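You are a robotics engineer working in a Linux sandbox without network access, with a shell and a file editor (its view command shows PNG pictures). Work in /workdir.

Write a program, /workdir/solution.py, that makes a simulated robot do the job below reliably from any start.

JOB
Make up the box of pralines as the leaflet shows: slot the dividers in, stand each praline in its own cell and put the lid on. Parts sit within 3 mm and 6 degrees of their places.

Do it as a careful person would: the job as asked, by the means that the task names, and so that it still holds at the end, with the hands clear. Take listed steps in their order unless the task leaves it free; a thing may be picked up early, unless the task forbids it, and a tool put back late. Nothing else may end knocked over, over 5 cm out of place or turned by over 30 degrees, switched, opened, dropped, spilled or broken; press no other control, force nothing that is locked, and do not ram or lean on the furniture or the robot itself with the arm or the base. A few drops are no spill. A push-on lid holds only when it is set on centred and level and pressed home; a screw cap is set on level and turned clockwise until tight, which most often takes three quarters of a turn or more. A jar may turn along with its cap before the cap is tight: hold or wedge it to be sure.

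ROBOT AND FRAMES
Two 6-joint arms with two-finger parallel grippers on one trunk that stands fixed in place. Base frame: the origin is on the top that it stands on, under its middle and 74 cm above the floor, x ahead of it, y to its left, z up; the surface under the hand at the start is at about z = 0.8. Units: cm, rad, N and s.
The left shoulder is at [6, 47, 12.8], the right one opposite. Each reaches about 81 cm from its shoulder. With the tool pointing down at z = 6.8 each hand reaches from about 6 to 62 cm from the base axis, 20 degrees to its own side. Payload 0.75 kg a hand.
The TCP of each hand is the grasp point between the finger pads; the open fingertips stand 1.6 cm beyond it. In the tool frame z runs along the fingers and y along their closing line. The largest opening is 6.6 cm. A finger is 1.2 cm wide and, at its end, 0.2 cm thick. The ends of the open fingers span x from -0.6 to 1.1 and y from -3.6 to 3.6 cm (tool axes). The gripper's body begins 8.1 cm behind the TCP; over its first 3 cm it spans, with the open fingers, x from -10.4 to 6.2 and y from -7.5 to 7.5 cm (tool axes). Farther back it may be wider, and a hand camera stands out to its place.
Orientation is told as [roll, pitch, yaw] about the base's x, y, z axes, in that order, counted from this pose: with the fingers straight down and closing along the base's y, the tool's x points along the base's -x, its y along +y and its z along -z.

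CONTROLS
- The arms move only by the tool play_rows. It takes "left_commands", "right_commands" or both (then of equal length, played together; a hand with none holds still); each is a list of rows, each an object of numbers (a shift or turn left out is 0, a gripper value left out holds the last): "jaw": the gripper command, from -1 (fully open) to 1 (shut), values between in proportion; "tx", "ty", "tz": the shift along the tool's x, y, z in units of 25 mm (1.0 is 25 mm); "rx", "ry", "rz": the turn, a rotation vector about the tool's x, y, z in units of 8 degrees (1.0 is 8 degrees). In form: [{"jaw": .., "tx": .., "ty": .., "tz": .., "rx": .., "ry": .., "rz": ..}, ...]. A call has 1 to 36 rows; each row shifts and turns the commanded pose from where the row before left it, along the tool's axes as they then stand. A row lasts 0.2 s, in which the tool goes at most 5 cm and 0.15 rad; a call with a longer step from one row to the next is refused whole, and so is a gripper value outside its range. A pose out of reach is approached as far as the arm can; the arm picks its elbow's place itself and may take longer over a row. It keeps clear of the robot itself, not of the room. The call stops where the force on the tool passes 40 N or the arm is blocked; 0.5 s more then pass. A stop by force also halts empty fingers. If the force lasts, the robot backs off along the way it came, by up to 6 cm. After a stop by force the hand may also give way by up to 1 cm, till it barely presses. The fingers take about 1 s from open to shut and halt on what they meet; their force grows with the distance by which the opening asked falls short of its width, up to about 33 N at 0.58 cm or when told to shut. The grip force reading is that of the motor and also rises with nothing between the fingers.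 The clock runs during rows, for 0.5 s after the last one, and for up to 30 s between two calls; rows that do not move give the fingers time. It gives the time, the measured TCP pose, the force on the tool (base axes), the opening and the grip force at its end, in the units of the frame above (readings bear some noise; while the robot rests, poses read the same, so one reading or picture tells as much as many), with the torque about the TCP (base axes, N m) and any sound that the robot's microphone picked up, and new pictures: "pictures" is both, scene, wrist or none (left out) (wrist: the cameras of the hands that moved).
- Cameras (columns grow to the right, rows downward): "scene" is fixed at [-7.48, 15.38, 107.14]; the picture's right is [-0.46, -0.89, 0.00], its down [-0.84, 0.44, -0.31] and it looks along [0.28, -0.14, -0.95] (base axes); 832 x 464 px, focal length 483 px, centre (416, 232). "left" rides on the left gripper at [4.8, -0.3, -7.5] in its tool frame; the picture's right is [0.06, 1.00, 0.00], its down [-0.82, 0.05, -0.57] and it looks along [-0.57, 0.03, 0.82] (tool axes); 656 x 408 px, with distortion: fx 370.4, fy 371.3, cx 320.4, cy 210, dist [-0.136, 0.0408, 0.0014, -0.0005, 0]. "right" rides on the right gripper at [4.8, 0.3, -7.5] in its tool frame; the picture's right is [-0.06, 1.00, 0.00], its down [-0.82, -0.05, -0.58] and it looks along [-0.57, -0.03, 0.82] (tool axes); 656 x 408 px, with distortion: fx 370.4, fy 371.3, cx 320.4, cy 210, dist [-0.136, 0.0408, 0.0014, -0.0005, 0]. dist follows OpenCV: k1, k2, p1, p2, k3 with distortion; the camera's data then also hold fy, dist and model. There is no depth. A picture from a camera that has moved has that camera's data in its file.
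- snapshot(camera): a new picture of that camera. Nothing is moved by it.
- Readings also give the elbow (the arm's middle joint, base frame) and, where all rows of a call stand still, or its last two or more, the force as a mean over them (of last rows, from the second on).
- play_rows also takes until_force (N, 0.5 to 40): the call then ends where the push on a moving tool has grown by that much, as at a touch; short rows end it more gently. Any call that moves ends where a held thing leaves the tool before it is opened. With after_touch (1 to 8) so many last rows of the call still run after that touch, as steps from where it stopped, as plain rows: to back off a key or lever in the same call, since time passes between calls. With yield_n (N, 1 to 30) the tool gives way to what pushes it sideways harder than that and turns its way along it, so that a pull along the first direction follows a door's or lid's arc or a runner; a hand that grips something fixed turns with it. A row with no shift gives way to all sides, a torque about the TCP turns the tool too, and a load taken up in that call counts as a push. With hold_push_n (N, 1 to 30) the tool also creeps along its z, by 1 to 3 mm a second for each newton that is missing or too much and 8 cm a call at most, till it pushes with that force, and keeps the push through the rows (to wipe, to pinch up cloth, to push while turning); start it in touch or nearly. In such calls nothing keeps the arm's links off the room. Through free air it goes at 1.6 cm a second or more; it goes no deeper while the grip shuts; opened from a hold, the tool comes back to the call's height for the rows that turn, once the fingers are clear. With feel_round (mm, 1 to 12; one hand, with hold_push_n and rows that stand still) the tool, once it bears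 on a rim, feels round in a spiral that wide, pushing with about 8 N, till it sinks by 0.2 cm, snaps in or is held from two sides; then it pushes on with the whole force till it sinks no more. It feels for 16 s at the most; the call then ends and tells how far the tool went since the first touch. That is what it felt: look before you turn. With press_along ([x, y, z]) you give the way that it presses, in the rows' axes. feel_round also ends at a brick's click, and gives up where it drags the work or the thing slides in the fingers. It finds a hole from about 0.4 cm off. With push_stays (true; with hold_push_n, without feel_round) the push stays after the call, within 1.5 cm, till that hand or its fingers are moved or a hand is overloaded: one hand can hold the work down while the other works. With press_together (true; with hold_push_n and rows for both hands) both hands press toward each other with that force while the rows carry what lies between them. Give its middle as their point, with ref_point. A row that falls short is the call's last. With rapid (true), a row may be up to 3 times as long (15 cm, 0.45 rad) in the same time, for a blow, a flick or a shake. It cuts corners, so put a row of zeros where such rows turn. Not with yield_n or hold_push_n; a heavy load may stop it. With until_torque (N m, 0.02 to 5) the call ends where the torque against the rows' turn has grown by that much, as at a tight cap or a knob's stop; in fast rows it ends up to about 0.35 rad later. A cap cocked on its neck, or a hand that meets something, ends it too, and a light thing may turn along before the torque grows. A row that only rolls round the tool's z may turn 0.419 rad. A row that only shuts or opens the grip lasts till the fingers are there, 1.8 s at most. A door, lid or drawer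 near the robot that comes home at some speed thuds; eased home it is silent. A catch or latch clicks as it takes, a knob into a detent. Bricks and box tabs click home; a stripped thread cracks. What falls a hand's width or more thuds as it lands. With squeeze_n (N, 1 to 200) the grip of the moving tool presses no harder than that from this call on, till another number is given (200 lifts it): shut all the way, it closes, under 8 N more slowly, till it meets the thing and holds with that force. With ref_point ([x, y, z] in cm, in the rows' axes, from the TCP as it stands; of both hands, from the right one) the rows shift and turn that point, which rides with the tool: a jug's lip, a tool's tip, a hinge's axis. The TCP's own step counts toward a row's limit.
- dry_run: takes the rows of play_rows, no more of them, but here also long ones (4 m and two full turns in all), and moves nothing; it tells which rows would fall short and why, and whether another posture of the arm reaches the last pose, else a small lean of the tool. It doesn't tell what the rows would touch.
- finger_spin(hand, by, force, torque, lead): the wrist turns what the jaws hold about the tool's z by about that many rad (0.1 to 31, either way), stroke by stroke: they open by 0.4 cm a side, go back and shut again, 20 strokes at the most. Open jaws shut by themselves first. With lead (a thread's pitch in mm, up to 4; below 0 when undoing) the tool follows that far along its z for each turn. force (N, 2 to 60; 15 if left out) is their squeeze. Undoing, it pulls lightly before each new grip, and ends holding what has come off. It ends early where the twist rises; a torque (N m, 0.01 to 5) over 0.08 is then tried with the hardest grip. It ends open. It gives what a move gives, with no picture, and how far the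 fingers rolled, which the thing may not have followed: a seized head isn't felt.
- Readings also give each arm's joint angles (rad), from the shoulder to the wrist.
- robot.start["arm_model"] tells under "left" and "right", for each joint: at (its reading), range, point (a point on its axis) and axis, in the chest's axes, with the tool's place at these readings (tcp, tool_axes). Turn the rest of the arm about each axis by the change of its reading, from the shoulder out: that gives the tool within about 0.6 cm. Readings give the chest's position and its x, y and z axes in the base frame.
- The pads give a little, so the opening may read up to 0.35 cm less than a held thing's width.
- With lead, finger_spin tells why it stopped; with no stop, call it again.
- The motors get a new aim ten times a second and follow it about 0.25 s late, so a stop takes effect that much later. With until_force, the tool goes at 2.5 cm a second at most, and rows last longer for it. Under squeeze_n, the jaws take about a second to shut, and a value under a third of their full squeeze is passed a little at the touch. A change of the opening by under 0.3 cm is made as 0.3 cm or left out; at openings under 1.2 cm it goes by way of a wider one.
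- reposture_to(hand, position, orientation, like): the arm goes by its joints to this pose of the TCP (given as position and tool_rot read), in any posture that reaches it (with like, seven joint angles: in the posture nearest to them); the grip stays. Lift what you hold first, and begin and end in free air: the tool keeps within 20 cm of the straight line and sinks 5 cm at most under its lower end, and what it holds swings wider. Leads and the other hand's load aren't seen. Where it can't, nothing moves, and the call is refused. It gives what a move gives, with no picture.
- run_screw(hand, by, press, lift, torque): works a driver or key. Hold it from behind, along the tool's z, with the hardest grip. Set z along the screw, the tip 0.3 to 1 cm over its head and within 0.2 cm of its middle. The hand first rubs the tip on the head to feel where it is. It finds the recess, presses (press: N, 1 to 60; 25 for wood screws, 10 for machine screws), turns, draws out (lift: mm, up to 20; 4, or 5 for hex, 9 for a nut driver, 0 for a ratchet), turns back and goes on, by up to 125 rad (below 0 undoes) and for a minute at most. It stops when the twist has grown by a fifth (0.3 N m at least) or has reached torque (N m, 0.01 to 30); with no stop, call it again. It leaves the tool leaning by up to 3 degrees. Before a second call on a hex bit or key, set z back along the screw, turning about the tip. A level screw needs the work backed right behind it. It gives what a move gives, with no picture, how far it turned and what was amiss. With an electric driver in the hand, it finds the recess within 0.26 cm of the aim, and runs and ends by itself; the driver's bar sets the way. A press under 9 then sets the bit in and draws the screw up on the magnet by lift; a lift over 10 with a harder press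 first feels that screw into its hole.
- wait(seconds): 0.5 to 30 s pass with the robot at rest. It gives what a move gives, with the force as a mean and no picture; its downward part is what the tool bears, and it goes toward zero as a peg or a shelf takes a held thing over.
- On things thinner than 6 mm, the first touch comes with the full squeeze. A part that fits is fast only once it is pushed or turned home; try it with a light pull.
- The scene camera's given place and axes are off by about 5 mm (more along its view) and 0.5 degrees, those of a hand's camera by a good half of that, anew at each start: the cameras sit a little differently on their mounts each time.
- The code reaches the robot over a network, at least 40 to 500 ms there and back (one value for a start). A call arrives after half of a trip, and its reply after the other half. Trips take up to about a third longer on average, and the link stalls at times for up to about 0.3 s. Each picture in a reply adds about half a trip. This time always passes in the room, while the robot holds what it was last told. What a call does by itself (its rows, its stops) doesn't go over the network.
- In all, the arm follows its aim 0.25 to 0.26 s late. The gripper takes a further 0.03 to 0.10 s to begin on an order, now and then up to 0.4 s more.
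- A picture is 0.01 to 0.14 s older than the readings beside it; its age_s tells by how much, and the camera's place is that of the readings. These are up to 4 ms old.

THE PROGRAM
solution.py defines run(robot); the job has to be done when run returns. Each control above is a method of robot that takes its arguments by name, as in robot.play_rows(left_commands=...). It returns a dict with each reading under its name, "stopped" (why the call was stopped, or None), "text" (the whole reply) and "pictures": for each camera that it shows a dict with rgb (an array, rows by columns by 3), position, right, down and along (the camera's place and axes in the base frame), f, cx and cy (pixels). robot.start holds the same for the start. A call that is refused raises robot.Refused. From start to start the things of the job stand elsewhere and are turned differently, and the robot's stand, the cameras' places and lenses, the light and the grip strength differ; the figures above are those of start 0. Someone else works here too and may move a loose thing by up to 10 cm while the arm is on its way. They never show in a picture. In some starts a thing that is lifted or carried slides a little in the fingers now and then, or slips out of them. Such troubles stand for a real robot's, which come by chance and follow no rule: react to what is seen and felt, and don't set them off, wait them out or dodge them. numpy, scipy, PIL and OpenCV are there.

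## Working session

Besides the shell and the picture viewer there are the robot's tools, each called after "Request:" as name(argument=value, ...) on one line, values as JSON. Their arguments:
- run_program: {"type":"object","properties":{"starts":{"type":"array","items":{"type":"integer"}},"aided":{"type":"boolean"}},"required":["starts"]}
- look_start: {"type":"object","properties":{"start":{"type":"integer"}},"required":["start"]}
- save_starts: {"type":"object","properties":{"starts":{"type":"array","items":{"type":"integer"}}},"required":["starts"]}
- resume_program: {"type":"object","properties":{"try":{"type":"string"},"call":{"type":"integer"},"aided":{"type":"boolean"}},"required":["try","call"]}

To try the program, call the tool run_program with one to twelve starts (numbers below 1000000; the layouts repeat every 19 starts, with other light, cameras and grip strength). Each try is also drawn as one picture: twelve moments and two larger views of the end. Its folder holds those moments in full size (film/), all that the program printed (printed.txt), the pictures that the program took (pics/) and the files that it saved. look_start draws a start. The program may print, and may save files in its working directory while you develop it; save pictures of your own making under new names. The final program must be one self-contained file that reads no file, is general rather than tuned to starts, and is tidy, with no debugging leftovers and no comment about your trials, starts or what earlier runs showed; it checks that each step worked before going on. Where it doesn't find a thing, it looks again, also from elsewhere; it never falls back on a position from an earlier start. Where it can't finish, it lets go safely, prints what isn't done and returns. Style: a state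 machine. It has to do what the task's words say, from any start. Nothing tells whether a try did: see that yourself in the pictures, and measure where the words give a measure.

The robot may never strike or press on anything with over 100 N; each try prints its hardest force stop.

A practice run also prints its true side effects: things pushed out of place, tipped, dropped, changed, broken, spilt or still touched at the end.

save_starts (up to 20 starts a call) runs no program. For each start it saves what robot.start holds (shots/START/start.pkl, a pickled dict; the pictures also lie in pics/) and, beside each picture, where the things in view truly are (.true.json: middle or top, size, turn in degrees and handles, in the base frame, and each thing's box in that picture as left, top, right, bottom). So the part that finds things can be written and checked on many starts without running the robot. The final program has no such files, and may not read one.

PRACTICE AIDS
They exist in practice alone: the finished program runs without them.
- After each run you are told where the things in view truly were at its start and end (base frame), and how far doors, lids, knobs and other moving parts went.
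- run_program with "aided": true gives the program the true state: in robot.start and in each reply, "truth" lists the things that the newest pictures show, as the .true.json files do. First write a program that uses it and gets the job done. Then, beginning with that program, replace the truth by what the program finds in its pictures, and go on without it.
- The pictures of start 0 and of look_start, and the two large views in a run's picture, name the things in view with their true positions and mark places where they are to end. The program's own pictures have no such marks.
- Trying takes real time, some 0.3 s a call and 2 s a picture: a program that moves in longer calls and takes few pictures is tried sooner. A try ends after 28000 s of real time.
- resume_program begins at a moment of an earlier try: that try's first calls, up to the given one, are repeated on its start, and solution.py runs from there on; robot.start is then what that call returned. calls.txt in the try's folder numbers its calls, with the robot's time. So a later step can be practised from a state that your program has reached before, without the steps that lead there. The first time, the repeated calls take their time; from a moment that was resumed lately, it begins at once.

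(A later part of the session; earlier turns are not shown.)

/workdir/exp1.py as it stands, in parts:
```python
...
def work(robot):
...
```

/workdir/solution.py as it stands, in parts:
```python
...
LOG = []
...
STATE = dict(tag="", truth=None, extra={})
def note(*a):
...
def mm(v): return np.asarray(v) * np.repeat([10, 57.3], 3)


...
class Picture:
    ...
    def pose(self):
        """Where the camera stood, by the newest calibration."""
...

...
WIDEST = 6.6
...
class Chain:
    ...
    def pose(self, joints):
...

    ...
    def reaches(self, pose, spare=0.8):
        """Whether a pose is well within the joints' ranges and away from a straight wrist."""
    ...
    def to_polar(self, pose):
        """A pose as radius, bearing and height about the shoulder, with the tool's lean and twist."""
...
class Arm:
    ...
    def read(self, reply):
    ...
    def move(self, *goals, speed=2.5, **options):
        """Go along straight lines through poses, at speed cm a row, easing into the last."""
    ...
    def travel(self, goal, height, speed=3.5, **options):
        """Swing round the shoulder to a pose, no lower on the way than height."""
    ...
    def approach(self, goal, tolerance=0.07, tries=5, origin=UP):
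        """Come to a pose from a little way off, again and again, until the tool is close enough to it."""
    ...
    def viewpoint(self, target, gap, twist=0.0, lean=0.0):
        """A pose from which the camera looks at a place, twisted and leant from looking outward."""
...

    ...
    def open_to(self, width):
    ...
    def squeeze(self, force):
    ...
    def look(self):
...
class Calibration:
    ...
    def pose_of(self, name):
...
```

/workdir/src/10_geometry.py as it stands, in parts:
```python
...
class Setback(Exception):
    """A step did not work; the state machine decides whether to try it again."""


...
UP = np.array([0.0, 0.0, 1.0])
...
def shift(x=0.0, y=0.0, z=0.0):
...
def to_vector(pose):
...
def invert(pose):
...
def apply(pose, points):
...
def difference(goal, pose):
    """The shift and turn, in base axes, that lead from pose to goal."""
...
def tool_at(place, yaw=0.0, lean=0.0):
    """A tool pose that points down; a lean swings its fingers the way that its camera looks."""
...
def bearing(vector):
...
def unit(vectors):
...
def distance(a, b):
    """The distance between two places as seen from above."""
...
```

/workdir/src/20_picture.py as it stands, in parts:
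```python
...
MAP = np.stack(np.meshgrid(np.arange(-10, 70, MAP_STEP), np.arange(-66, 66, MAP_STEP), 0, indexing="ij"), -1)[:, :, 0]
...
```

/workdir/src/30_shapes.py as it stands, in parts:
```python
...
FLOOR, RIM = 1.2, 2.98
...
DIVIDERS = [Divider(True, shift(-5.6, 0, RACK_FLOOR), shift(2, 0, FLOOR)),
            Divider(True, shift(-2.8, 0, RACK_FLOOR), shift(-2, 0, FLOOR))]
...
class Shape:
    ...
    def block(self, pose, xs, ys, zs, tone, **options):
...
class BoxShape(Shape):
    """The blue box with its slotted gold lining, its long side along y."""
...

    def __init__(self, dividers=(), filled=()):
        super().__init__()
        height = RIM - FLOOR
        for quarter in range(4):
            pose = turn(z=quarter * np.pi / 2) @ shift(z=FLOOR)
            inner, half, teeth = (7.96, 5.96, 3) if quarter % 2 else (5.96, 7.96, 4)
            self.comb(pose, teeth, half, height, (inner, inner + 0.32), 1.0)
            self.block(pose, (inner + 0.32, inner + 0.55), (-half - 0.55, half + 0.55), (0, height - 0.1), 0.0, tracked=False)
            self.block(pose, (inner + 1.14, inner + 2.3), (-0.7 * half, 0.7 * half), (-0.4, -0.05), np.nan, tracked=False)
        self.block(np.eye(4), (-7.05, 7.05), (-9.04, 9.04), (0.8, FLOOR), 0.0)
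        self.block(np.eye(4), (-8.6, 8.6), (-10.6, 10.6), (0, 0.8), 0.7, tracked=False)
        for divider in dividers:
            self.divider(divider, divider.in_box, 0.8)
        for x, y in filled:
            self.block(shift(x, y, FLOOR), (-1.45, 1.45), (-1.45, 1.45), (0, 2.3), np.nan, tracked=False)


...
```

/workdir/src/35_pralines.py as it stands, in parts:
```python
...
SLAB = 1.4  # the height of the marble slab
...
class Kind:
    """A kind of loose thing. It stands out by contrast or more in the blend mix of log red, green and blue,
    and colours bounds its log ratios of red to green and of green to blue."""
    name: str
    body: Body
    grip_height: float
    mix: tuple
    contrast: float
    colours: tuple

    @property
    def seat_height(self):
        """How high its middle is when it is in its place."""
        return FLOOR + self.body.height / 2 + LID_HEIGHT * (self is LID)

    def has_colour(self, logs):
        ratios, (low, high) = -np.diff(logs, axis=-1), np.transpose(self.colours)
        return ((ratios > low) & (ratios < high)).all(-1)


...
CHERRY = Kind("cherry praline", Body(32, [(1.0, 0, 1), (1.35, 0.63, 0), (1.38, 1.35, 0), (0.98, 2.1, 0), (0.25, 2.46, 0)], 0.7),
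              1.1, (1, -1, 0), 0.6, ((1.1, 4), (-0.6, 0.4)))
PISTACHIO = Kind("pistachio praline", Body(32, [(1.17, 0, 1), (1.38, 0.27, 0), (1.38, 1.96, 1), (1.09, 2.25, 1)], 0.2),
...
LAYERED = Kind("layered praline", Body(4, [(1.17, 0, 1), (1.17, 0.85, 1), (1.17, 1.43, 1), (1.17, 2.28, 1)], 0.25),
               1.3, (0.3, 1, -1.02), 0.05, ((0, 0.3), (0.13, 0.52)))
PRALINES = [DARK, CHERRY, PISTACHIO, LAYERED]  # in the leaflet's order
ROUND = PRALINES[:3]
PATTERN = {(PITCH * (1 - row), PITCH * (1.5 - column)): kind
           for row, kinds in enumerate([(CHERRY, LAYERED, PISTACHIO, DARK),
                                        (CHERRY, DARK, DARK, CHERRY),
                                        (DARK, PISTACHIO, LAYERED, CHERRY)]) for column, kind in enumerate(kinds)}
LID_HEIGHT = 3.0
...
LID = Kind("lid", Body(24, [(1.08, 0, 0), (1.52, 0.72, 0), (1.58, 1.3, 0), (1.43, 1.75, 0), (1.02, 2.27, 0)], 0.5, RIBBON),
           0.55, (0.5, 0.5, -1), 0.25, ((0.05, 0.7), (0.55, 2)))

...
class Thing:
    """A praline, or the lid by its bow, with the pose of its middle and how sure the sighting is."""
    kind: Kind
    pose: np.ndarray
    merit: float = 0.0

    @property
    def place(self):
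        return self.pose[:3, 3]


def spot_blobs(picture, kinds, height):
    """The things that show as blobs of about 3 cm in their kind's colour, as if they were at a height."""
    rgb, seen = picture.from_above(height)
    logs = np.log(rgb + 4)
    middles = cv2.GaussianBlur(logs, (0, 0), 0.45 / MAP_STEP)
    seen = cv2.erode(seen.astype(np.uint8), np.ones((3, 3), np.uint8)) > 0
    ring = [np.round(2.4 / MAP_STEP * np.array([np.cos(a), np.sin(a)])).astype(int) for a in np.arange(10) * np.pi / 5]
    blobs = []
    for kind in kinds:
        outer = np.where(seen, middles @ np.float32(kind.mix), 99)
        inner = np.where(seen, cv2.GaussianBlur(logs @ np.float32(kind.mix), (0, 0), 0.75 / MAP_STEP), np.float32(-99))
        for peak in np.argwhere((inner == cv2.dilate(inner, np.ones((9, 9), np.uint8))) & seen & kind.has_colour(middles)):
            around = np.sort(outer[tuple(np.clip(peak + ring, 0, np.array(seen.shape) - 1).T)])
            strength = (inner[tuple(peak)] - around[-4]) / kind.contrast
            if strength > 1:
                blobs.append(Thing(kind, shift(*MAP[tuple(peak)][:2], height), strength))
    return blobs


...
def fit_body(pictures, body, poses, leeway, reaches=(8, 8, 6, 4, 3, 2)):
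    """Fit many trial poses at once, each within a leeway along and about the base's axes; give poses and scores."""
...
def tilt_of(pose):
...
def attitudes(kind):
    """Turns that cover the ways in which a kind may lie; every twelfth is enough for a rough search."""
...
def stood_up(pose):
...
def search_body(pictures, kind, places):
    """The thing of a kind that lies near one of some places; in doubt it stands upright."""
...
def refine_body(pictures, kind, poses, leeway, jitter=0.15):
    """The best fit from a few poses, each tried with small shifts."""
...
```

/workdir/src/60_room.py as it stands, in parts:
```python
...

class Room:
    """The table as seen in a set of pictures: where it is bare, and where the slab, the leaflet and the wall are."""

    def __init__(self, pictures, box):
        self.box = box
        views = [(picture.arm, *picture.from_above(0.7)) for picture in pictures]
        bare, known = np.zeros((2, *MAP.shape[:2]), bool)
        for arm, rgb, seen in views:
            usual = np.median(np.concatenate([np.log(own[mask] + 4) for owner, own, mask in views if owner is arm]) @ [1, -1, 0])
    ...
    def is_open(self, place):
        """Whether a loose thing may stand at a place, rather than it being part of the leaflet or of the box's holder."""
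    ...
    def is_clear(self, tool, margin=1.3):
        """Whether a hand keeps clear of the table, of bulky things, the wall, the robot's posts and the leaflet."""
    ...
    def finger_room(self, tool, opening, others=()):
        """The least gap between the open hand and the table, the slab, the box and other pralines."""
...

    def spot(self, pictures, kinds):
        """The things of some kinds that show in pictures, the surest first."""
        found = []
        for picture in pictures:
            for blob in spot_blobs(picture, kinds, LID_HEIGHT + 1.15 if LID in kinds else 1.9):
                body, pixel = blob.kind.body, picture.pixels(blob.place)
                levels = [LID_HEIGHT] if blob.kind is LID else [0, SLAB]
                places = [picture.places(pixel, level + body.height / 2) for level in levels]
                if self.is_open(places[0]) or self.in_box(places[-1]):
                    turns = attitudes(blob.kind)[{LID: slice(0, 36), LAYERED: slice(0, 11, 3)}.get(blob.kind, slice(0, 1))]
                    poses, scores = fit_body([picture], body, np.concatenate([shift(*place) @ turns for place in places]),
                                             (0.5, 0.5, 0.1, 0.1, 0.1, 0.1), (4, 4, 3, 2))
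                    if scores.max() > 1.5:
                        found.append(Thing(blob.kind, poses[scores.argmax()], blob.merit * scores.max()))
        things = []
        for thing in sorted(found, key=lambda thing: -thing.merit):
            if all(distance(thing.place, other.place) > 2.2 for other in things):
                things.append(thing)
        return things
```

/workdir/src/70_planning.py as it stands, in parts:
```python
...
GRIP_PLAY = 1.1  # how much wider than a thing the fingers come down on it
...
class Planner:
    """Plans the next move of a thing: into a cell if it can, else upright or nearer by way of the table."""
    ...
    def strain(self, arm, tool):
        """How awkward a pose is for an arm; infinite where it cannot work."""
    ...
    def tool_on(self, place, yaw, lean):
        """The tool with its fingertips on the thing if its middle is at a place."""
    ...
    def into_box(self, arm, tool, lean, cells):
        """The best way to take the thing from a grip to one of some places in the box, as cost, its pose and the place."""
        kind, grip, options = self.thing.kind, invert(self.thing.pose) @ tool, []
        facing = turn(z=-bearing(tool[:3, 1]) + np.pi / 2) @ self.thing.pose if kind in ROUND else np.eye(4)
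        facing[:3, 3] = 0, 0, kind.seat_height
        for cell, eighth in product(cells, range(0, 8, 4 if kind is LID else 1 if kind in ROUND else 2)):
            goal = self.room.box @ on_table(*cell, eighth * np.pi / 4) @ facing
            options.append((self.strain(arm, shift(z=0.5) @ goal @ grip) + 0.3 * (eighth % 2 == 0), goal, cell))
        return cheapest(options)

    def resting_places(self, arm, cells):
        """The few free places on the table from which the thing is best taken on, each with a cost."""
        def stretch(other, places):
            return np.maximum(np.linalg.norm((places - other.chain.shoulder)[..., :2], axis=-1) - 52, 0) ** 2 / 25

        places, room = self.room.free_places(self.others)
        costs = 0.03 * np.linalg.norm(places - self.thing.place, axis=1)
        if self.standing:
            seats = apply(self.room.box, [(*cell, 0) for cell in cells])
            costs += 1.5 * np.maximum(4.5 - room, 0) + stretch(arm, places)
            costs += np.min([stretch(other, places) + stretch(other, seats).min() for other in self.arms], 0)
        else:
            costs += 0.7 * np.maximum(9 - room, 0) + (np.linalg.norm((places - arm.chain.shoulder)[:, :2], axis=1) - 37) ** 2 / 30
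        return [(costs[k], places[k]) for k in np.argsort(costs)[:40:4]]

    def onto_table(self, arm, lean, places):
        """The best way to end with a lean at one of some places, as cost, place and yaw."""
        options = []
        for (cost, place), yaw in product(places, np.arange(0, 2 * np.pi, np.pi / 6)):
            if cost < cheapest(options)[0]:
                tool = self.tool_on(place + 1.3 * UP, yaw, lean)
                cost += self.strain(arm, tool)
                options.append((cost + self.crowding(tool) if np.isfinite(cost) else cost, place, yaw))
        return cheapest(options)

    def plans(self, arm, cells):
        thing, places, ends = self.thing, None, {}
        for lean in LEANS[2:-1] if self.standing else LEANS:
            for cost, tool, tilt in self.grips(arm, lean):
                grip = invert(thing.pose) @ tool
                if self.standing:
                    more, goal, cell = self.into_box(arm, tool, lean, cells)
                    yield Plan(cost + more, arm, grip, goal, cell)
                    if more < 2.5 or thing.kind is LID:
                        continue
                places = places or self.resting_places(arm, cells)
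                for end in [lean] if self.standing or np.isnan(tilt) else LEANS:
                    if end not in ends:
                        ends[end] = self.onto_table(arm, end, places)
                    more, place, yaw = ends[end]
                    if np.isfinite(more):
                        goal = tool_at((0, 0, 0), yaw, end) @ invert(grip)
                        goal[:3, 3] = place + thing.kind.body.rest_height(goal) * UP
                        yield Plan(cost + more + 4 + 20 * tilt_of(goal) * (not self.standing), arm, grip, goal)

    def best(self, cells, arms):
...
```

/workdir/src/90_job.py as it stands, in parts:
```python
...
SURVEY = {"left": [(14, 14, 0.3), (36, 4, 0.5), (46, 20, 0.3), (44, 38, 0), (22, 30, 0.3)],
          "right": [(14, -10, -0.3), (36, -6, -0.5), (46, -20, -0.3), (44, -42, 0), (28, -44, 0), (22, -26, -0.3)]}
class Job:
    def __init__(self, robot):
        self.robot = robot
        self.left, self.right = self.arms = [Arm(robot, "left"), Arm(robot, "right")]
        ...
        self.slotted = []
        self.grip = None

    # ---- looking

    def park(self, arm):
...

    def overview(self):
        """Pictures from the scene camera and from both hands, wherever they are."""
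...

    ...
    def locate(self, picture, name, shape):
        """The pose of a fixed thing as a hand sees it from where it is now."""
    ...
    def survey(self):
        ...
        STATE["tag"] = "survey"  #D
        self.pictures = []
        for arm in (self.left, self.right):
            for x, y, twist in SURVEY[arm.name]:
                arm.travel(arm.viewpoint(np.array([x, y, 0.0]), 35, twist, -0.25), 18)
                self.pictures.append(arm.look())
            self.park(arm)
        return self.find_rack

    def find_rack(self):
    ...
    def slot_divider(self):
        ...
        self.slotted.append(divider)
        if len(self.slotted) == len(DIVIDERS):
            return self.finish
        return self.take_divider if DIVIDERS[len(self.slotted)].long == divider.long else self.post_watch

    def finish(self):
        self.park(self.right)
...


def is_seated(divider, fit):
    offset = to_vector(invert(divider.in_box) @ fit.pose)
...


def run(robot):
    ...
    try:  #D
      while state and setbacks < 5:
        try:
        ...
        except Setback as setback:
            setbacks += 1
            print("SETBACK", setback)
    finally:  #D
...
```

```bash
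cd /workdir && python - <<'EOF'
p='src/70_planning.py';s=open(p).read()
s=s.replace("+ 0.3 * (eighth % 2 == 0), goal, cell))","+ 0.3 * (eighth % 2 == 0)\n                            + 0.08 * (6 - arm.side * cell[1]), goal, cell))")
s=s.replace("costs += 0.7 * np.maximum(9 - room, 0)","costs += 0.7 * np.maximum(11 - room, 0)")
s=s.replace("20 * tilt_of(goal)","30 * tilt_of(goal)")
s=s.replace("if more < 2.5 or","if more < 3 or")
s=s.replace('''                cost += self.strain(arm, tool)
                options''','''                cost += self.strain(arm, tool)
                if tilt_of(self.thing.pose) > 1.8 and np.isfinite(cost):
                    cost += min(15, self.strain(arm, self.tool_on(place + 1.3 * UP, yaw, -lean)))
                options''')
open(p,'w').write(s)

p='src/10_geometry.py';s=open(p).read()
s=s.replace('''    """A step did not work; the state machine decides whether to try it again."""
''','''    """A step did not work. The job goes on from the given state, or else tries the same one again."""

    def __init__(self, reason, state=None):
        super().__init__(reason)
        self.state = state
''')
open(p,'w').write(s)

p='src/30_shapes.py';s=open(p).read()
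s=s.replace("def __init__(self, dividers=(), filled=()):","def __init__(self, dividers=(), pralines=()):")
s=s.replace('''        for x, y in filled:
            self.block(shift(x, y, FLOOR), (-1.45, 1.45), (-1.45, 1.45), (0, 2.3), np.nan, tracked=False)''','''        for middle in pralines:
            self.block(shift(*middle), (-1.4, 1.4), (-1.4, 1.4), (-1.15, 1.15), np.nan, tracked=False)''')
open(p,'w').write(s)

p='src/35_pralines.py';s=open(p).read()
s=s.replace('''    merit: float = 0.0

    @property
    def place(self):
        return self.pose[:3, 3]
''','''    merit: float = 0.0
    ray: np.ndarray = None

    @property
    def place(self):
        return self.pose[:3, 3]

    def guesses(self):
        """The places along the ray on which it was seen at which it could stand."""
        levels = np.array([LID_HEIGHT] if self.kind is LID else [0, SLAB]) + self.kind.body.height / 2
        return [self.place + self.ray * (level - self.place[2]) / min(self.ray[2], -0.2) for level in levels]
''')
s=s.replace("blobs.append(Thing(kind, shift(*MAP[tuple(peak)][:2], height), strength))","place = MAP[tuple(peak)] + height * UP\n                blobs.append(Thing(kind, shift(*place), strength, unit(place - picture.pose[:3, 3])))")
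open(p,'w').write(s)

p='src/60_room.py';s=open(p).read()
a=s.index('    def spot(')
s=s[:a]+'''    def spot(self, pictures):
        """The pralines and the lid as they show in pictures, the surest first."""
        found = []
        for picture in pictures:
            for blob in spot_blobs(picture, PRALINES, 1.9) + spot_blobs(picture, [LID], LID_HEIGHT + 1.15):
                if self.is_open(blob.place):
                    turns = attitudes(blob.kind)[{LID: slice(0, 36), LAYERED: slice(0, 11, 3)}.get(blob.kind, slice(0, 1))]
                    starts = np.concatenate([shift(*place) @ turns for place in blob.guesses()])
                    poses, scores = fit_body([picture], blob.kind.body, starts, (0.5, 0.5, 0.1, 0.1, 0.1, 0.1), (4, 4, 3, 2))
                    if scores.max() > 1.5:
                        found.append(Thing(blob.kind, stood_up(poses[scores.argmax()]), blob.merit * scores.max(), blob.ray))
        return distinct(sorted(found, key=lambda thing: -thing.merit))
'''
s=s.replace('''class Room:''','''def distinct(things):
    """The things without those that lie where an earlier one does."""
    kept = []
    for thing in things:
        if all(distance(thing.place, other.place) > 2.2 for other in kept):
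            kept.append(thing)
    return kept


class Room:''')
open(p,'w').write(s)

p='src/90_job.py';s=open(p).read()
s=s.replace('''        self.grip = None

    # ---- looking
''','''        self.filled = []
        self.things = []
        self.surveys = 0
        self.room = self.thing = self.plan = self.grip = None

    # ---- looking
''')
s=s.replace('''    def overview(self):''','''    def employ(self, arm):
        """Have the other hand out of the way."""
        other = self.right if arm is self.left else self.left
        if distance(other.pose[:3, 3], (33, 42 * other.side)) > 3 or other.pose[2, 3] < 20:
            self.park(other)

    def overview(self):''')
s=s.replace('''        self.pictures = []
        for arm in (self.left, self.right):
            for x, y, twist in SURVEY[arm.name]:
                arm.travel(arm.viewpoint(np.array([x, y, 0.0]), 35, twist, -0.25), 18)
                self.pictures.append(arm.look())
            self.park(arm)
        return self.find_rack
''','''        self.pictures, swing = [], 0.4 * np.sin(2.2 * self.surveys)
        self.surveys += 1
        for arm in (self.left, self.right):
            self.employ(arm)
            for x, y, twist in SURVEY[arm.name]:
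                arm.travel(arm.viewpoint(np.array([x, y, 0.0]), 35, twist + swing, -0.25), 18)
                self.pictures.append(arm.look())
        self.park(self.right)
        self.room = self.left.room = self.right.room = Room(self.pictures, self.calibration.pose_of("box"))
        self.things = self.room.spot(self.pictures)
        note("things", [(t.kind.name[:2], round(float(t.merit)), t.place[:2].round()) for t in self.things])  #D
        return self.find_rack if len(self.slotted) < len(DIVIDERS) else self.choose
''')
s=s.replace('''        if len(self.slotted) == len(DIVIDERS):
            return self.finish''','''        if len(self.slotted) == len(DIVIDERS):
            return self.choose''')
a=s.index('    def finish(self)');b=s.index('def is_seated')
s=s[:a]+'''    # ---- pralines and lid

    def empty_cells(self, kind):
        return [(0, 0)] if kind is LID else [cell for cell in PATTERN if PATTERN[cell] is kind and cell not in self.filled]

    def box_shape(self, *held):
        """The box with all that is in it, and with things held over it."""
        return BoxShape(self.slotted, [(*cell, PATTERN[cell].seat_height) for cell in self.filled]
                        + [apply(invert(self.room.box), thing.place) for thing in held])

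    def plan_move(self, arms):
        others = [other for other in self.things if distance(other.place, self.thing.place) > 2.2]
        return Planner(self.room, self.arms, self.thing, others).best(self.empty_cells(self.thing.kind), arms)

    def close_views(self, arm, place, back):
        """Three poses from which a hand sees a place, from as different sides as are handy."""
        outward = bearing(place - arm.chain.shoulder)
        views = [(tool_at(place, outward + twist, lean) @ shift(1.5, 0, -back), 0.04 * twist ** 2 + 0.5 * lean ** 2)
                 for twist, lean in product(np.linspace(-1.6, 1.6, 9), (-0.2, 0, 0.2, 0.4, 0.55))]
        views = [(pose, cost) for pose, cost in views if arm.chain.reaches(pose) and self.room.is_clear(pose)]
        if not views:
            return [arm.viewpoint(place, 2 * back + 12, twist, 0.1) for twist in (0, -0.7, 0.7)]
        rays, costs = unit(np.array([place - (pose @ arm.mount)[:3, 3] for pose, _ in views])), np.array([cost for _, cost in views])
        chosen = [costs.argmin()]
        while len(chosen) < 3:
            chosen.append((np.linalg.norm(rays[:, None] - rays[chosen], axis=2).min(1).clip(0, 0.45) - costs).argmax())
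        return [views[k][0] for k in chosen]

    def choose(self):
        """Pick what to fetch next, in the leaflet's order."""
        kind = next(kind for kind in PRALINES + [LID] if self.empty_cells(kind))
        self.thing = max((thing for thing in self.things if thing.kind is kind), key=lambda thing: thing.merit, default=None)
        if self.thing is None:
            raise Setback(f"no {kind.name} is in sight", self.survey)
        return self.inspect

    def inspect(self):
        """Look at the chosen thing from close by, and plan its move."""
        kind, place, pictures = self.thing.kind, self.thing.place, []
        STATE["tag"] = f"inspect {kind.name}"  #D
        self.things = [thing for thing in self.things if thing is not self.thing]
        arm = self.plan_move(self.arms).arm
        self.employ(arm)
        arm.open_to(WIDEST)
        for view in self.close_views(arm, place, 11 if kind is LID else 7):
            arm.travel(view, 8.5)
            pictures.append(arm.look())
        spotted = self.room.spot(pictures)
        near = [search_body(pictures, thing.kind, thing.guesses()) for thing in spotted if distance(thing.place, place) < 6]
        note("  inspect", pictures[0].index, [(t.kind.name[:2], round(float(t.merit), 1), t.place, round(np.degrees(tilt_of(t.pose)))) for t in near], "expected", place)  #D
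        near = [thing for thing in near if thing.merit > thing.kind.least_merit]
        self.thing = min((thing for thing in near if thing.kind is kind), key=lambda thing: distance(thing.place, place), default=None)
        if self.thing is None:
            arm.travel(arm.viewpoint(place, 32, 0, -0.25), 8.5)
            self.things = distinct([thing for thing in self.room.spot([arm.look()]) if distance(thing.place, place) > 2] + self.things)
            raise Setback(f"the {kind.name} is not where it was", self.choose)
        self.things = distinct([self.thing] + near + self.things + spotted)
        self.plan = self.plan_move([arm])
        note("  plan", arm.name, float(self.plan.cost), self.plan.cell, self.plan.goal[:3, 3], np.degrees([tilt_of(self.plan.goal)]), [np.degrees(arm.chain.to_polar(x @ self.plan.grip)[3:]) for x in (self.thing.pose, self.plan.goal)])  #D
        return self.take

    def holds(self):
        return self.plan.arm.opening > 1.5 and self.plan.arm.opening < 2 * self.thing.kind.body.radius + 0.6

    def take(self):
        arm, kind = self.plan.arm, self.thing.kind
        STATE["tag"] = f"take {kind.name}"  #D
        arm.open_to(2 * kind.body.radius + GRIP_PLAY)
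        arm.travel(shift(z=3) @ self.thing.pose @ self.plan.grip, 7.5)
        seen = refine_body([arm.look()], kind, [self.thing.pose], (0.3, 0.3, 0.05, 0.002, 0.002, 0.002 if kind in ROUND else 0.05))
        note("  before", len(LOG) - 1, float(seen.merit), mm(difference(seen.pose, self.thing.pose)))  #D
        LOG[-1]["extra"] = dict(kind=kind.name, pose=seen.pose)  #D
        if seen.merit < 0.6 * kind.least_merit:
            raise Setback(f"the {kind.name} has moved", self.inspect)
        arm.approach(seen.pose @ self.plan.grip, 0.1, 3)
        arm.squeeze(kind.squeeze)
        note("  grip", arm.opening, arm.grip_force)  #D
        if not self.holds():
            arm.open_to(2 * kind.body.radius + GRIP_PLAY)
            raise Setback(f"the fingers missed the {kind.name}", self.inspect)
        self.grip = invert(seen.pose) @ arm.pose
        self.grip = self.grip @ shift(y=invert(self.grip)[1, 3])
        self.grip[:3, :3] = self.plan.grip[:3, :3]
        self.things = [thing for thing in self.things if thing is not self.thing]
        arm.move(shift(z=3) @ arm.pose, speed=1)
        return self.put_lid if kind is LID else self.put

    def hover(self, rise, height, leeway):
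        """Carry the thing over its goal and see how it sits in the fingers; give the goal as the hand sees it."""
        arm, kind, goal = self.plan.arm, self.thing.kind, self.plan.goal
        if self.holds():
            arm.travel(shift(z=rise) @ goal @ self.grip, height)
        if not self.holds():
            self.thing = Thing(kind, shift(*arm.pose[:2, 3], self.thing.place[2]))
            raise Setback(f"the {kind.name} slipped out of the fingers", self.inspect)
        picture = arm.look()
        held = refine_body([picture], kind, [arm.pose @ invert(self.grip)], leeway)
        note("  held", picture.index, float(held.merit), arm.opening, mm(difference(held.pose, arm.pose @ invert(self.grip))))  #D
        LOG[-1]["extra"] = dict(kind=kind.name, pose=held.pose)  #D
        if held.merit > 0.4 * kind.least_merit:
            self.grip = invert(held.pose) @ arm.pose
        return self.locate(picture, "box", self.box_shape(held)) @ invert(self.room.box) @ goal if self.plan.cell else goal

    def put(self):
        """Set the praline down, or let it into its cell from as low as the fingers fit between the dividers."""
        arm, kind, cell = self.plan.arm, self.thing.kind, self.plan.cell
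        STATE["tag"] = f"put {kind.name}"  #D
        goal = self.hover(3, 8.5, (0.06, 0.06, 0.3, 0.002, 0.002, 0.002))
        opening = arm.opening + 0.4
        rise = next((rise for rise in np.arange(0.15, 1.5, 0.05)
                     if self.room.finger_room(shift(z=rise) @ self.plan.goal @ self.grip, opening) > 0.06), 1.5)
        note("  rise", float(rise))  #D
        arm.approach(shift(z=rise) @ goal @ self.grip, 0.07 if cell else 0.15)
        arm.open_to(opening)
        note("  opened", arm.opening)  #D
        if not cell:
            arm.open_to(2 * kind.body.radius + GRIP_PLAY)
        arm.move(shift(z=3.5) @ arm.pose, speed=0.8)
        if not cell:
            self.thing = Thing(kind, shift(*goal[:2, 3], kind.body.height / 2))
            return self.inspect
        self.filled.append(cell)
        return self.check_cell

    def check_cell(self):
        arm, kind, cell = self.plan.arm, self.thing.kind, self.plan.cell
        STATE["tag"] = f"check {kind.name}"  #D
        arm.open_to(WIDEST)
        picture = arm.look()
        seat = self.locate(picture, "box", self.box_shape()) @ shift(*cell, kind.seat_height)
        seen = refine_body([picture], kind, [seat], (0.3, 0.3, 0.02, 0.002, 0.002, 0.002 if kind in ROUND else 0.1), 0.25)
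        LOG[-1]["extra"] = dict(kind=kind.name, pose=seen.pose, cell=cell)  #D
        note("  CELL", kind.name, cell, picture.index, float(seen.merit), mm(to_vector(invert(seat) @ seen.pose)))  #D
        return self.choose

    def put_lid(self):
        arm = self.plan.arm
        STATE["tag"] = "put lid"  #D
        goal = self.hover(3.5, 9.5, (0.15, 0.15, 0.15, 0.03, 0.03, 0.06))
        arm.approach(shift(z=2.2) @ goal @ self.grip)
        arm.look()  #D
        for rise in (1.5, 1.0, 0.5, 0, -0.4):  #D
            arm.move(shift(z=rise) @ goal @ self.grip, speed=0.3, trust=0)  #D
            note("  lid", rise, mm(difference(arm.pose, goal @ self.grip)), arm.reply[f"{arm.name}_wrist_force"], arm.reply["text"][-120:] if "sound" in arm.reply["text"] else "")  #D
        arm.look()  #D
        arm.open_to(WIDEST)
        arm.move(shift(z=5) @ arm.pose, speed=1)
        for view in self.close_views(arm, goal[:3, 3], 11):  #D
            arm.travel(view, 10)  #D
            arm.look()  #D
        return self.finish

    def finish(self):
        for arm in self.arms:
            self.park(arm)


'''+s[b:]
s=s.replace('''            setbacks += 1
            print("SETBACK", setback)''','''            state, setbacks = setback.state or state, setbacks + 1
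            total += 1
            print("SETBACK", setback)''').replace("while state and setbacks < 5:","total = 0\n      while state and setbacks < 5 and total < 14:")
open(p,'w').write(s)

p='src/35_pralines.py';s=open(p).read()
s=s.replace('''    colours: tuple

''','''    colours: tuple
    least_merit: float = 2.5
    squeeze: float = 3.0

''')
s=s.replace("1.1, (1, -1, 0), 0.6, ((1.1, 4), (-0.6, 0.4)))","1.1, (1, -1, 0), 0.6, ((1.1, 4), (-0.6, 0.4)), 1.3)")
s=s.replace("0.25, ((0.05, 0.7), (0.55, 2)))","0.25, ((0.05, 0.7), (0.55, 2)), 4.0, 9.0)")
open(p,'w').write(s)
EOF
python t37.py 18 | cut -c1-260; python build.py && python -c "import ast;ast.parse(open('solution.py').read())"; sed -n '/^def run/,$p' solution.py
```

```text
LAYOUT 18 [31. 10.] 11
  dark [ 44. -15.] t140 | r c61.9 l27/27 tw142/-26 r0.6 -> [  8. -14.] t86 0.5s | r c28.5 l27/36 tw-27/-24 r0.5 -> [ 10. -12.] t27 0.6s | l c0.6 l9/9 tw12/11 r1.0 -> (-4.0, 6.0) t0 0.2s
  dark [ 19. -22.] t0 | r c1.0 l9/9 tw-57/-15 r1.0 -> (4.0, -6.0) t0 0.1s
  dark [ 48. -16.] t0 | r c2.0 l9/9 tw15/-21 r1.0 -> (0.0, -2.0) t0 0.1s
  dark [43. -1.] t0 | l c1.6 l9/9 tw-3/9 r1.0 -> (0.0, 2.0) t0 0.2s
  cher [ 47. -25.] t0 | r c0.1 l0/0 tw-4/-23 r1.2 -> (-4.0, -6.0) t0 0.1s
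  cher [ 44. -35.] t0 | r c0.6 l9/9 tw-7/-19 r1.1 -> (0.0, -6.0) t0 0.1s
  cher [17. -4.] t180 | r c75.7 l36/27 tw-28/-24 r0.6 -> [ 10. -14.] t117 1.0s | r c27.5 l27/36 tw-24/-5 r0.5 -> [ 44. -44.] t27 0.6s | r c5.5 l0/0 tw-5/-14 r1.0 -> [18. -3.] t0 0.2s | l c0.0 l0/0 tw1/2 r1.1 -> (4.0, 6.0) t0 0.3s
  cher [20.  4.] t0 | l c0.2 l0/0 tw35/6 r0.7 -> (0.0, 6.0) t0 0.3s
  pist [18. 18.] t0 | l c0.3 l0/0 tw-2/14 r1.5 -> (-4.0, 2.0) t0 0.1s
  pist [ 15. -31.] t0 | r c3.1 l18/18 tw65/-17 r1.3 -> (4.0, -2.0) t0 0.2s
  laye [ 30. -25.] t0 | r c1.3 l9/9 tw29/21 r1.3 -> (-4.0, -2.0) t0 0.1s
def run(robot):
    robot = Spy(robot)  #D
    job = Job(robot)
    state, setbacks = job.set_up_cameras, 0
    try:  #D
      total = 0
      while state and setbacks < 5 and total < 14:
        try:
            note("STATE", state.__name__, robot.calls, robot.clock)  #D
            state, setbacks = state(), 0
        except Setback as setback:
            state, setbacks = setback.state or state, setbacks + 1
            total += 1
            print("SETBACK", setback)
    finally:  #D
        robot.save(); note('calls', robot.calls, 'clock', robot.clock)  #D
        print(" " * 3000)  #D
```

Request:
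run_program(starts=[38,41,39,75], aided=true)

```text
start 38: the program ran to its end; ended at 998 s after 480 calls; force stops 0; side effects: none; picture: runs/018_start38/film.png
truly, at the start (base frame, cm): long divider middle [20.9, 31.0, 1.7], turned -90.0 degrees; long divider middle [23.7, 31.0, 1.7], turned -90.0 degrees; short divider middle [26.5, 31.0, 1.7], turned -90.0 degrees; short divider middle [29.3, 31.0, 1.7], turned -90.0 degrees; short divider middle [32.1, 31.0, 1.7], turned -90.0 degrees; dark praline middle [13.5, -9.5, 1.2], turned 8.0 degrees; dark praline middle [36.5, -27.0, 2.6], turned -129.0 degrees; dark praline middle [39.9, -42.5, 1.2], turned -64.0 degrees; dark praline middle [16.5, -14.7, 1.2], turned -20.0 degrees; cherry praline middle [19.0, -22.3, 1.3], turned -70.0 degrees; cherry praline middle [48.6, 0.2, 1.3], turned -151.0 degrees; cherry praline middle [16.0, -0.1, 1.3], turned 27.0 degrees; cherry praline middle [35.2, -36.3, 2.7], turned 89.0 degrees; pistachio praline middle [17.4, 9.4, 1.2], turned -39.0 degrees; pistachio praline middle [14.3, -31.7, 1.2], turned 60.0 degrees; layered praline middle [25.1, -23.9, 2.6], turned -87.0 degrees
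truly, at the end (base frame, cm): long divider middle [33.0, 4.9, 2.1], turned -90.0 degrees; long divider middle [29.0, 4.9, 2.1], turned -90.0 degrees; short divider middle [31.0, 1.0, 2.1], turned 0.0 degrees; short divider middle [31.1, 4.9, 2.1], turned 0.0 degrees; short divider middle [31.0, 8.9, 2.1], turned 0.0 degrees; dark praline middle [31.1, 3.1, 2.4], turned -27.0 degrees; dark praline middle [35.1, -0.6, 2.4], turned -127.0 degrees; dark praline middle [31.4, 7.1, 2.4], turned -22.0 degrees; dark praline middle [27.0, 10.4, 2.4], turned 9.0 degrees; cherry praline middle [31.1, 10.4, 2.4], turned -44.0 degrees; cherry praline middle [27.1, -0.5, 2.5], turned -151.0 degrees; cherry praline middle [34.8, 10.4, 2.5], turned 61.0 degrees; cherry praline middle [31.0, -0.5, 2.5], turned 116.0 degrees; pistachio praline middle [27.0, 7.1, 2.4], turned -11.0 degrees; pistachio praline middle [35.1, 3.0, 2.4], turned 42.0 degrees; layered praline middle [35.1, 7.0, 2.4], turned -90.0 degrees

start 41: the program ran to its end; ended at 625 s after 321 calls; force stops 0; side effects: none; picture: runs/018_start41/film.png
truly, at the start (base frame, cm): long divider middle [20.9, 36.0, 1.7], turned -90.0 degrees; long divider middle [23.7, 36.0, 1.7], turned -90.0 degrees; short divider middle [26.5, 36.0, 1.7], turned -90.0 degrees; short divider middle [29.3, 36.0, 1.7], turned -90.0 degrees; short divider middle [32.1, 36.0, 1.7], turned -90.0 degrees; dark praline middle [18.4, -32.8, 1.2], turned 53.0 degrees; dark praline middle [25.8, -16.4, 2.6], turned 127.0 degrees; dark praline middle [12.0, -15.6, 1.2], turned 64.0 degrees; dark praline middle [49.0, -9.1, 1.2], turned 111.0 degrees; cherry praline middle [47.6, -2.4, 1.3], turned 109.0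 degrees; cherry praline middle [32.1, -3.9, 1.3], turned -52.0 degrees; cherry praline middle [42.5, -7.6, 1.5], turned -132.0 degrees; cherry praline middle [31.0, -26.0, 2.7], turned -56.0 degrees; pistachio praline middle [41.6, 14.6, 1.2], turned -95.0 degrees; pistachio praline middle [18.5, -27.1, 1.2], turned -56.0 degrees; layered praline middle [18.9, 2.7, 1.2], turned -28.0 degrees
truly, at the end (base frame, cm): long divider middle [33.0, 9.9, 2.1], turned -90.0 degrees; long divider middle [28.9, 9.9, 2.1], turned -90.0 degrees; short divider middle [30.9, 5.9, 2.1], turned 0.0 degrees; short divider middle [31.0, 9.9, 2.1], turned 0.0 degrees; short divider middle [31.0, 13.9, 2.1], turned 0.0 degrees; dark praline middle [35.0, 3.9, 2.4], turned 53.0 degrees; dark praline middle [31.1, 8.1, 2.4], turned 114.0 degrees; dark praline middle [12.0, -15.6, 1.2], turned 64.0 degrees; dark praline middle [31.4, 12.3, 2.4], turned 122.0 degrees; cherry praline middle [47.6, -2.4, 1.3], turned 109.0 degrees; cherry praline middle [32.1, -3.9, 1.3], turned -52.0 degrees; cherry praline middle [42.5, -7.6, 1.5], turned -132.0 degrees; cherry praline middle [31.0, -26.0, 2.7], turned -56.0 degrees; pistachio praline middle [41.6, 14.6, 1.2], turned -95.0 degrees; pistachio praline middle [18.5, -27.1, 1.2], turned -56.0 degrees; layered praline middle [18.9, 2.7, 1.2], turned -28.0 degrees

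start 39: the program ran to its end; ended at 1166 s after 590 calls; force stops 0; side effects: none; picture: runs/018_start39/film.png
truly, at the start (base frame, cm): long divider middle [10.9, 26.0, 1.7], turned -90.0 degrees; long divider middle [13.7, 26.0, 1.7], turned -90.0 degrees; short divider middle [16.5, 26.0, 1.7], turned -90.0 degrees; short divider middle [19.3, 26.0, 1.7], turned -90.0 degrees; short divider middle [22.1, 26.0, 1.7], turned -90.0 degrees; dark praline middle [36.3, -1.3, 1.2], turned -9.0 degrees; dark praline middle [6.1, -9.8, 1.2], turned 120.0 degrees; dark praline middle [24.8, -22.0, 2.6], turned 162.0 degrees; dark praline middle [35.2, -40.3, 1.2], turned -82.0 degrees; cherry praline middle [17.0, -34.1, 2.7], turned -167.0 degrees; cherry praline middle [39.0, -7.0, 1.3], turned -176.0 degrees; cherry praline middle [9.2, -28.2, 1.3], turned -84.0 degrees; cherry praline middle [33.6, -17.7, 1.3], turned 120.0 degrees; pistachio praline middle [39.1, -23.4, 1.2], turned 131.0 degrees; pistachio praline middle [6.8, -16.7, 1.2], turned 10.0 degrees; layered praline middle [1.8, -23.1, 1.2], turned -84.0 degrees
truly, at the end (base frame, cm): long divider middle [23.0, -0.1, 2.1], turned -90.0 degrees; long divider middle [19.0, -0.1, 2.1], turned -90.0 degrees; short divider middle [21.0, -4.0, 2.1], turned 0.0 degrees; short divider middle [21.0, 3.9, 2.1], turned 0.0 degrees; dark praline middle [21.0, -1.9, 2.4], turned -29.0 degrees; dark praline middle [16.9, 5.4, 2.4], turned 154.0 degrees; dark praline middle [25.3, -5.6, 2.4], turned 151.0 degrees; dark praline middle [21.2, 2.2, 2.4], turned -59.0 degrees; cherry praline middle [20.8, -5.5, 2.5], turned 179.0 degrees; cherry praline middle [25.3, 5.4, 2.5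], turned -146.0 degrees; cherry praline middle [20.7, 5.3, 2.5], turned -45.0 degrees; cherry praline middle [16.7, -5.6, 2.5], turned 150.0 degrees; pistachio praline middle [25.2, -1.9, 2.4], turned 162.0 degrees; pistachio praline middle [16.8, 1.9, 2.4], turned 40.0 degrees; layered praline middle [25.0, 2.0, 2.4], turned -90.0 degrees; layered praline middle [17.0, -2.0, 2.4], turned 90.0 degrees

start 75: the program ran to its end; ended at 284 s after 158 calls; force stops 0; side effects: praline short2 is still touched; picture: runs/018_start75/film.png
truly, at the start (base frame, cm): long divider middle [20.9, 36.0, 1.7], turned -90.0 degrees; long divider middle [23.7, 36.0, 1.7], turned -90.0 degrees; short divider middle [26.5, 36.0, 1.7], turned -90.0 degrees; short divider middle [29.3, 36.0, 1.7], turned -90.0 degrees; short divider middle [32.1, 36.0, 1.7], turned -90.0 degrees; dark praline middle [44.5, -15.1, 1.2], turned 1.0 degrees; dark praline middle [19.3, -22.3, 1.2], turned 80.0 degrees; dark praline middle [47.5, -15.6, 1.2], turned -23.0 degrees; dark praline middle [42.8, -0.9, 1.2], turned 5.0 degrees; cherry praline middle [47.2, -25.0, 1.3], turned -51.0 degrees; cherry praline middle [44.3, -34.7, 1.3], turned 86.0 degrees; cherry praline middle [17.0, -4.4, 1.3], turned 168.0 degrees; cherry praline middle [19.7, 4.5, 1.3], turned -172.0 degrees; pistachio praline middle [17.5, 18.2, 1.2], turned 170.0 degrees; pistachio praline middle [15.1, -31.2, 1.2], turned 154.0 degrees; layered praline middle [29.9, -24.7, 2.6], turned 162.0 degrees
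truly, at the end (base frame, cm): long divider middle [33.1, 9.9, 2.1], turned -90.0 degrees; long divider middle [29.1, 9.9, 2.1], turned -90.0 degrees; short divider middle [31.1, 5.9, 2.1], turned 0.0 degrees; short divider middle [31.1, 9.9, 2.1], turned 0.0 degrees; short divider middle [30.6, 14.1, 11.2], turned 0.0 degrees; dark praline middle [44.5, -15.1, 1.2], turned 1.0 degrees; dark praline middle [19.3, -22.3, 1.2], turned 80.0 degrees; dark praline middle [47.5, -15.6, 1.2], turned -23.0 degrees; dark praline middle [42.8, -0.9, 1.2], turned 5.0 degrees; cherry praline middle [47.2, -25.0, 1.3], turned -51.0 degrees; cherry praline middle [44.3, -34.7, 1.3], turned 86.0 degrees; cherry praline middle [17.0, -4.4, 1.3], turned 168.0 degrees; cherry praline middle [19.7, 4.5, 1.3], turned -172.0 degrees; pistachio praline middle [17.5, 18.2, 1.2], turned 170.0 degrees; pistachio praline middle [15.1, -31.2, 1.2], turned 154.0 degrees; layered praline middle [36.1, -14.0, 2.6], turned 18.0 degrees
```

```bash
cd /workdir; sed -n '/STATE choose/,$p' runs/018_start38/printed.txt | cut -c1-230 | head -150
```

```text
STATE choose 157 299.8
STATE inspect 157 299.8
  inspect 55 [('da', 5.5, array([ 40.46, -42.84,   1.16]), 0)] expected [ 40.52 -42.54   1.12]
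  plan right 0.02 (4.0, -6.0) [35.61 -1.22  2.33] [0.06] [array([-0.  ,  0.  ,  0.42]), array([  0.  ,   0.  , -12.32])]
STATE take 165 323.5
  before 58 -4.15 [-0.52  1.3  -0.04  0.    0.    0.  ]
SETBACK the dark praline has moved
STATE inspect 168 330.1
  inspect 59 [] expected [ 40.46 -42.84   1.16]
SETBACK the dark praline is not where it was
STATE choose 177 349.5
STATE inspect 177 349.5
  inspect 63 [('da', 10.2, array([ 37.15, -27.32,   2.65]), 0)] expected [ 37.44 -27.46   1.14]
  plan right 0.02 (4.0, -6.0) [35.61 -1.22  2.33] [0.04] [array([0. , 0. , 0.7]), array([  0.  ,   0.  , -12.32])]
STATE take 184 365.0
  before 66 9.9 [ 0.01 -0.12 -0.1   0.    0.04  0.  ]
  approach 1 [ 0.12 -0.05  0.17  0.14  0.18  0.14]
  grip 2.7 3.4
STATE put 190 378.3
  held 67 4.26 2.7 [-0.92 -0.05 -0.79 -0.04  0.04  0.  ]
  locate box 67 0.75 136 [-1.26  1.01  0.9 ]
  rise 0.6
  approach 2 [-0.12  0.29 -1.2  -0.12 -0.02  0.23]
  opened 3.1
STATE check_cell 196 389.7
  locate box 68 0.77 180 [-1.05  0.95  0.76]
  CELL dark praline (4.0, -6.0) 68 6.79 [ 0.92  0.16  0.01 -0.02  0.01  0.  ]
STATE choose 198 391.0
STATE inspect 198 391.0
  inspect 69 [('da', 10.9, array([14.11, -9.77,  1.16]), 0)] expected [14.25 -9.47  1.1 ]
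  plan right 0.57 (0.0, -2.0) [31.63  2.8   2.33] [0.01] [array([ 0.  ,  0.  , -0.08]), array([  0.  ,   0.  , -17.96])]
STATE take 205 406.7
  before 72 10.08 [ 0.1   0.19 -0.13 -0.01  0.02  0.  ]
  approach 1 [ 0.56 -0.02  0.99  0.1   0.1  -0.19]
  grip 2.7 4.1
STATE put 211 420.6
  held 73 5.04 2.7 [ 0.05 -0.92 -0.91 -0.03  0.03 -0.  ]
  locate box 73 0.79 208 [-1.44  1.43  1.12]
  rise 0.7
  approach 3 [ 0.03 -0.49 -0.22  0.18 -0.05 -0.29]
  opened 3.1
STATE check_cell 218 434.1
  locate box 74 0.85 295 [-1.34  1.77  1.26]
  CELL dark praline (0.0, -2.0) 74 7.09 [ 0.66  1.59 -0.   -0.02  0.02  0.  ]
STATE choose 220 435.3
STATE inspect 220 435.3
  inspect 75 [('da', 10.7, array([ 30.96, -45.58,   1.25]), 0)] expected [ 31.31 -45.91   1.11]
  plan right 1.7 (0.0, 2.0) [31.65  6.8   2.33] [0.06] [array([-0.18, -9.  , -1.16]), array([ -3.05,  -8.47, -19.78])]
STATE take 227 453.6
  before 78 9.08 [-0.2  -0.29 -0.06  0.03  0.03  0.  ]
  approach 1 [-0.37 -0.49 -0.58 -0.32  0.08  0.03]
  grip 2.74 3.5
STATE put 233 467.4
  held 79 5.02 2.74 [-0.99 -0.07 -0.17 -0.02  0.02 -0.  ]
  locate box 79 0.81 163 [-1.32  1.64  0.78]
  rise 0.7
  approach 4 [-0.37  0.16  0.47  0.07  0.   -0.18]
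  opened 3.12
STATE check_cell 241 485.3
  locate box 80 0.81 228 [-0.61  1.66  1.12]
  CELL dark praline (0.0, 2.0) 80 1.63 [ 2.28 -0.07  0.    0.01 -0.01 -0.  ]
STATE choose 243 486.6
STATE inspect 243 486.6
  inspect 81 [('da', 8.2, array([ 16.94, -14.85,   1.07]), 0)] expected [ 16.62 -15.37   2.53]
  plan left 2.23 (-4.0, 6.0) [27.67 10.82  2.33] [0.04] [array([  2.16, -17.87,   6.9 ]), array([  4.33, -17.47,  13.91])]
STATE take 251 508.5
  before 84 8.15 [ 0.14 -0.14 -1.13  0.04  0.03 -0.  ]
  approach 2 [-0.2   0.61 -2.45  0.38 -0.11 -0.03]
  grip 2.77 1.7
STATE put 258 522.3
  held 85 3.4 2.72 [-0.1   0.12  1.72  0.    0.01 -0.  ]
  locate box 85 0.94 91 [-0.22  0.24 -0.68]
  rise 0.75
  approach 2 [ 0.   -0.44  0.21 -0.01  0.34 -0.1 ]
  opened 3.12
STATE check_cell 264 534.3
  locate box 86 0.81 112 [-0.19  0.7  -0.39]
  CELL dark praline (-4.0, 6.0) 86 6.01 [-0.9   1.8   2.5  -0.01  0.01 -0.  ]
STATE choose 266 536.0
STATE inspect 266 536.0
  inspect 87 [('ch', 3.4, array([16.56, -0.31,  1.19]), 0)] expected [16.67 -0.21  1.2 ]
  plan left 0.0 (4.0, 6.0) [35.67 10.78  2.43] [0.] [array([-0.  ,  0.  , -0.03]), array([-0.  ,  0.  ,  5.39])]
STATE take 273 552.7
  before 90 3.58 [-0.03 -0.48 -0.15  0.    0.    0.  ]
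  approach 1 [-0.64 -0.11  0.79 -0.28 -0.13 -0.06]
  grip 2.56 4.1
STATE put 279 566.4
  held 91 1.71 2.56 [ 0.98  0.17  0.34  0.   -0.    0.  ]
  locate box 91 0.71 79 [-0.86  0.58  0.31]
  rise 0.5
  approach 4 [ 0.89  0.78  0.76 -0.04 -0.08 -0.04]
  opened 2.96
STATE check_cell 287 583.0
  locate box 92 0.76 166 [-0.23  0.57 -0.06]
  CELL cherry praline (4.0, 6.0) 92 3.89 [-2.46  0.08  2.55 -0.   -0.    0.  ]
STATE choose 289 584.7
STATE inspect 289 584.7
  inspect 93 [('ch', 3.7, array([ 35.8 , -36.55,   2.74]), 0)] expected [ 36.24 -36.11   1.24]
  plan right 0.03 (0.0, -6.0) [31.61 -1.2   2.43] [0.] [array([ 0.  , -0.  , -4.87]), array([ -0.  ,  -0.  , -15.98])]
STATE take 297 604.2
  before 96 3.27 [ 0.65  0.06 -1.49  0.   -0.    0.  ]
  approach 1 [ 0.37 -0.56  0.34 -0.23 -0.22  0.5 ]
  grip 2.6 3.0
STATE put 303 618.5
  held 97 1.74 2.58 [ 0.04 -0.32  1.9  -0.    0.   -0.  ]
  locate box 97 0.82 186 [-0.69  0.69  0.93]
  rise 0.6
  approach 2 [-0.72 -0.21 -0.54  0.13  0.14  0.1 ]
  opened 2.98
STATE check_cell 309 631.3
  locate box 98 0.86 196 [-1.14  0.91  0.98]
  CELL cherry praline (0.0, -6.0) 98 3.35 [ 0.6   0.18  2.58  0.   -0.   -0.  ]
STATE choose 311 632.7
STATE inspect 311 632.7
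  inspect 99 [('ch', 2.4, array([49.3 , -0.12,  1.27]), 0)] expected [49.19 -0.17  1.2 ]
  plan right 2.94 (-4.0, -6.0) [27.61 -1.18  2.43] [0.] [array([ -0.91, -17.98,  -2.89]), array([ -6.19, -16.9 , -20.12])]
STATE take 318 645.4
  before 102 2.71 [ 0.11  0.18 -0.07  0.    0.    0.  ]
  approach 1 [0.56 0.33 0.86 0.21 0.17 0.05]
  grip 2.6 2.2
STATE put 324 658.2
  held 103 1.57 2.6 [-0.79 -1.61  1.9  -0.    0.   -0.  ]
  locate box 103 0.84 63 [-0.65  1.31  0.05]
  rise 1.05
  approach 2 [-0.33  0.31 -0.8  -0.06  0.11  0.03]
  opened 3.0
STATE check_cell 330 669.2
  locate box 104 0.86 98 [-0.47  0.95  1.07]
  CELL cherry praline (-4.0, -6.0) 104 1.67 [ 0.29  0.42  2.53 -0.   -0.   -0.  ]
STATE choose 332 670.4
STATE inspect 332 670.4
  inspect 105 [('ch', 3.1, array([ 19.6 , -22.51,   1.28]), 0)] expected [ 19.69 -22.38   1.22]
  plan right 4.27 (0.0, 6.0) [31.67 10.8   2.43] [0.] [array([-12.68, -12.78, -44.79]), array([ -6.57, -16.76, -21.41])]
STATE take 339 686.6
  before 108 2.01 [ 0.7  -0.83  0.08  0.    0.   -0.  ]
  approach 1 [-0.6  -0.2  -0.87 -0.28  0.09  0.17]
  grip 2.7 2.4
STATE put 345 701.7
  held 109 0.71 2.7 [-0.72 -1.57  1.   -0.   -0.    0.  ]
  locate box 109 0.79 81 [-0.5   1.37  0.45]
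  rise 0.7
  approach 3 [-0.26 -0.44 -1.61 -0.19 -0.17  0.12]
  opened 3.1
STATE check_cell 352 716.1
  locate box 110 0.83 105 [-0.25  1.36  0.32]
  CELL cherry praline (0.0, 6.0) 110 1.43 [ 0.97  1.97  0.02 -0.   -0.   -0.  ]
STATE choose 354 717.4
STATE inspect 354 717.4
  inspect 111 [('pi', 9.8, array([ 14.84, -31.98,   1.34]), 0)] expected [ 14.94 -31.77   1.16]
  plan right 0.89 (4.0, -2.0) [35.63  2.78  2.33] [0.] [array([ 0.34, -8.99,  2.14]), array([ -2.25,  -8.71, -14.51])]
```

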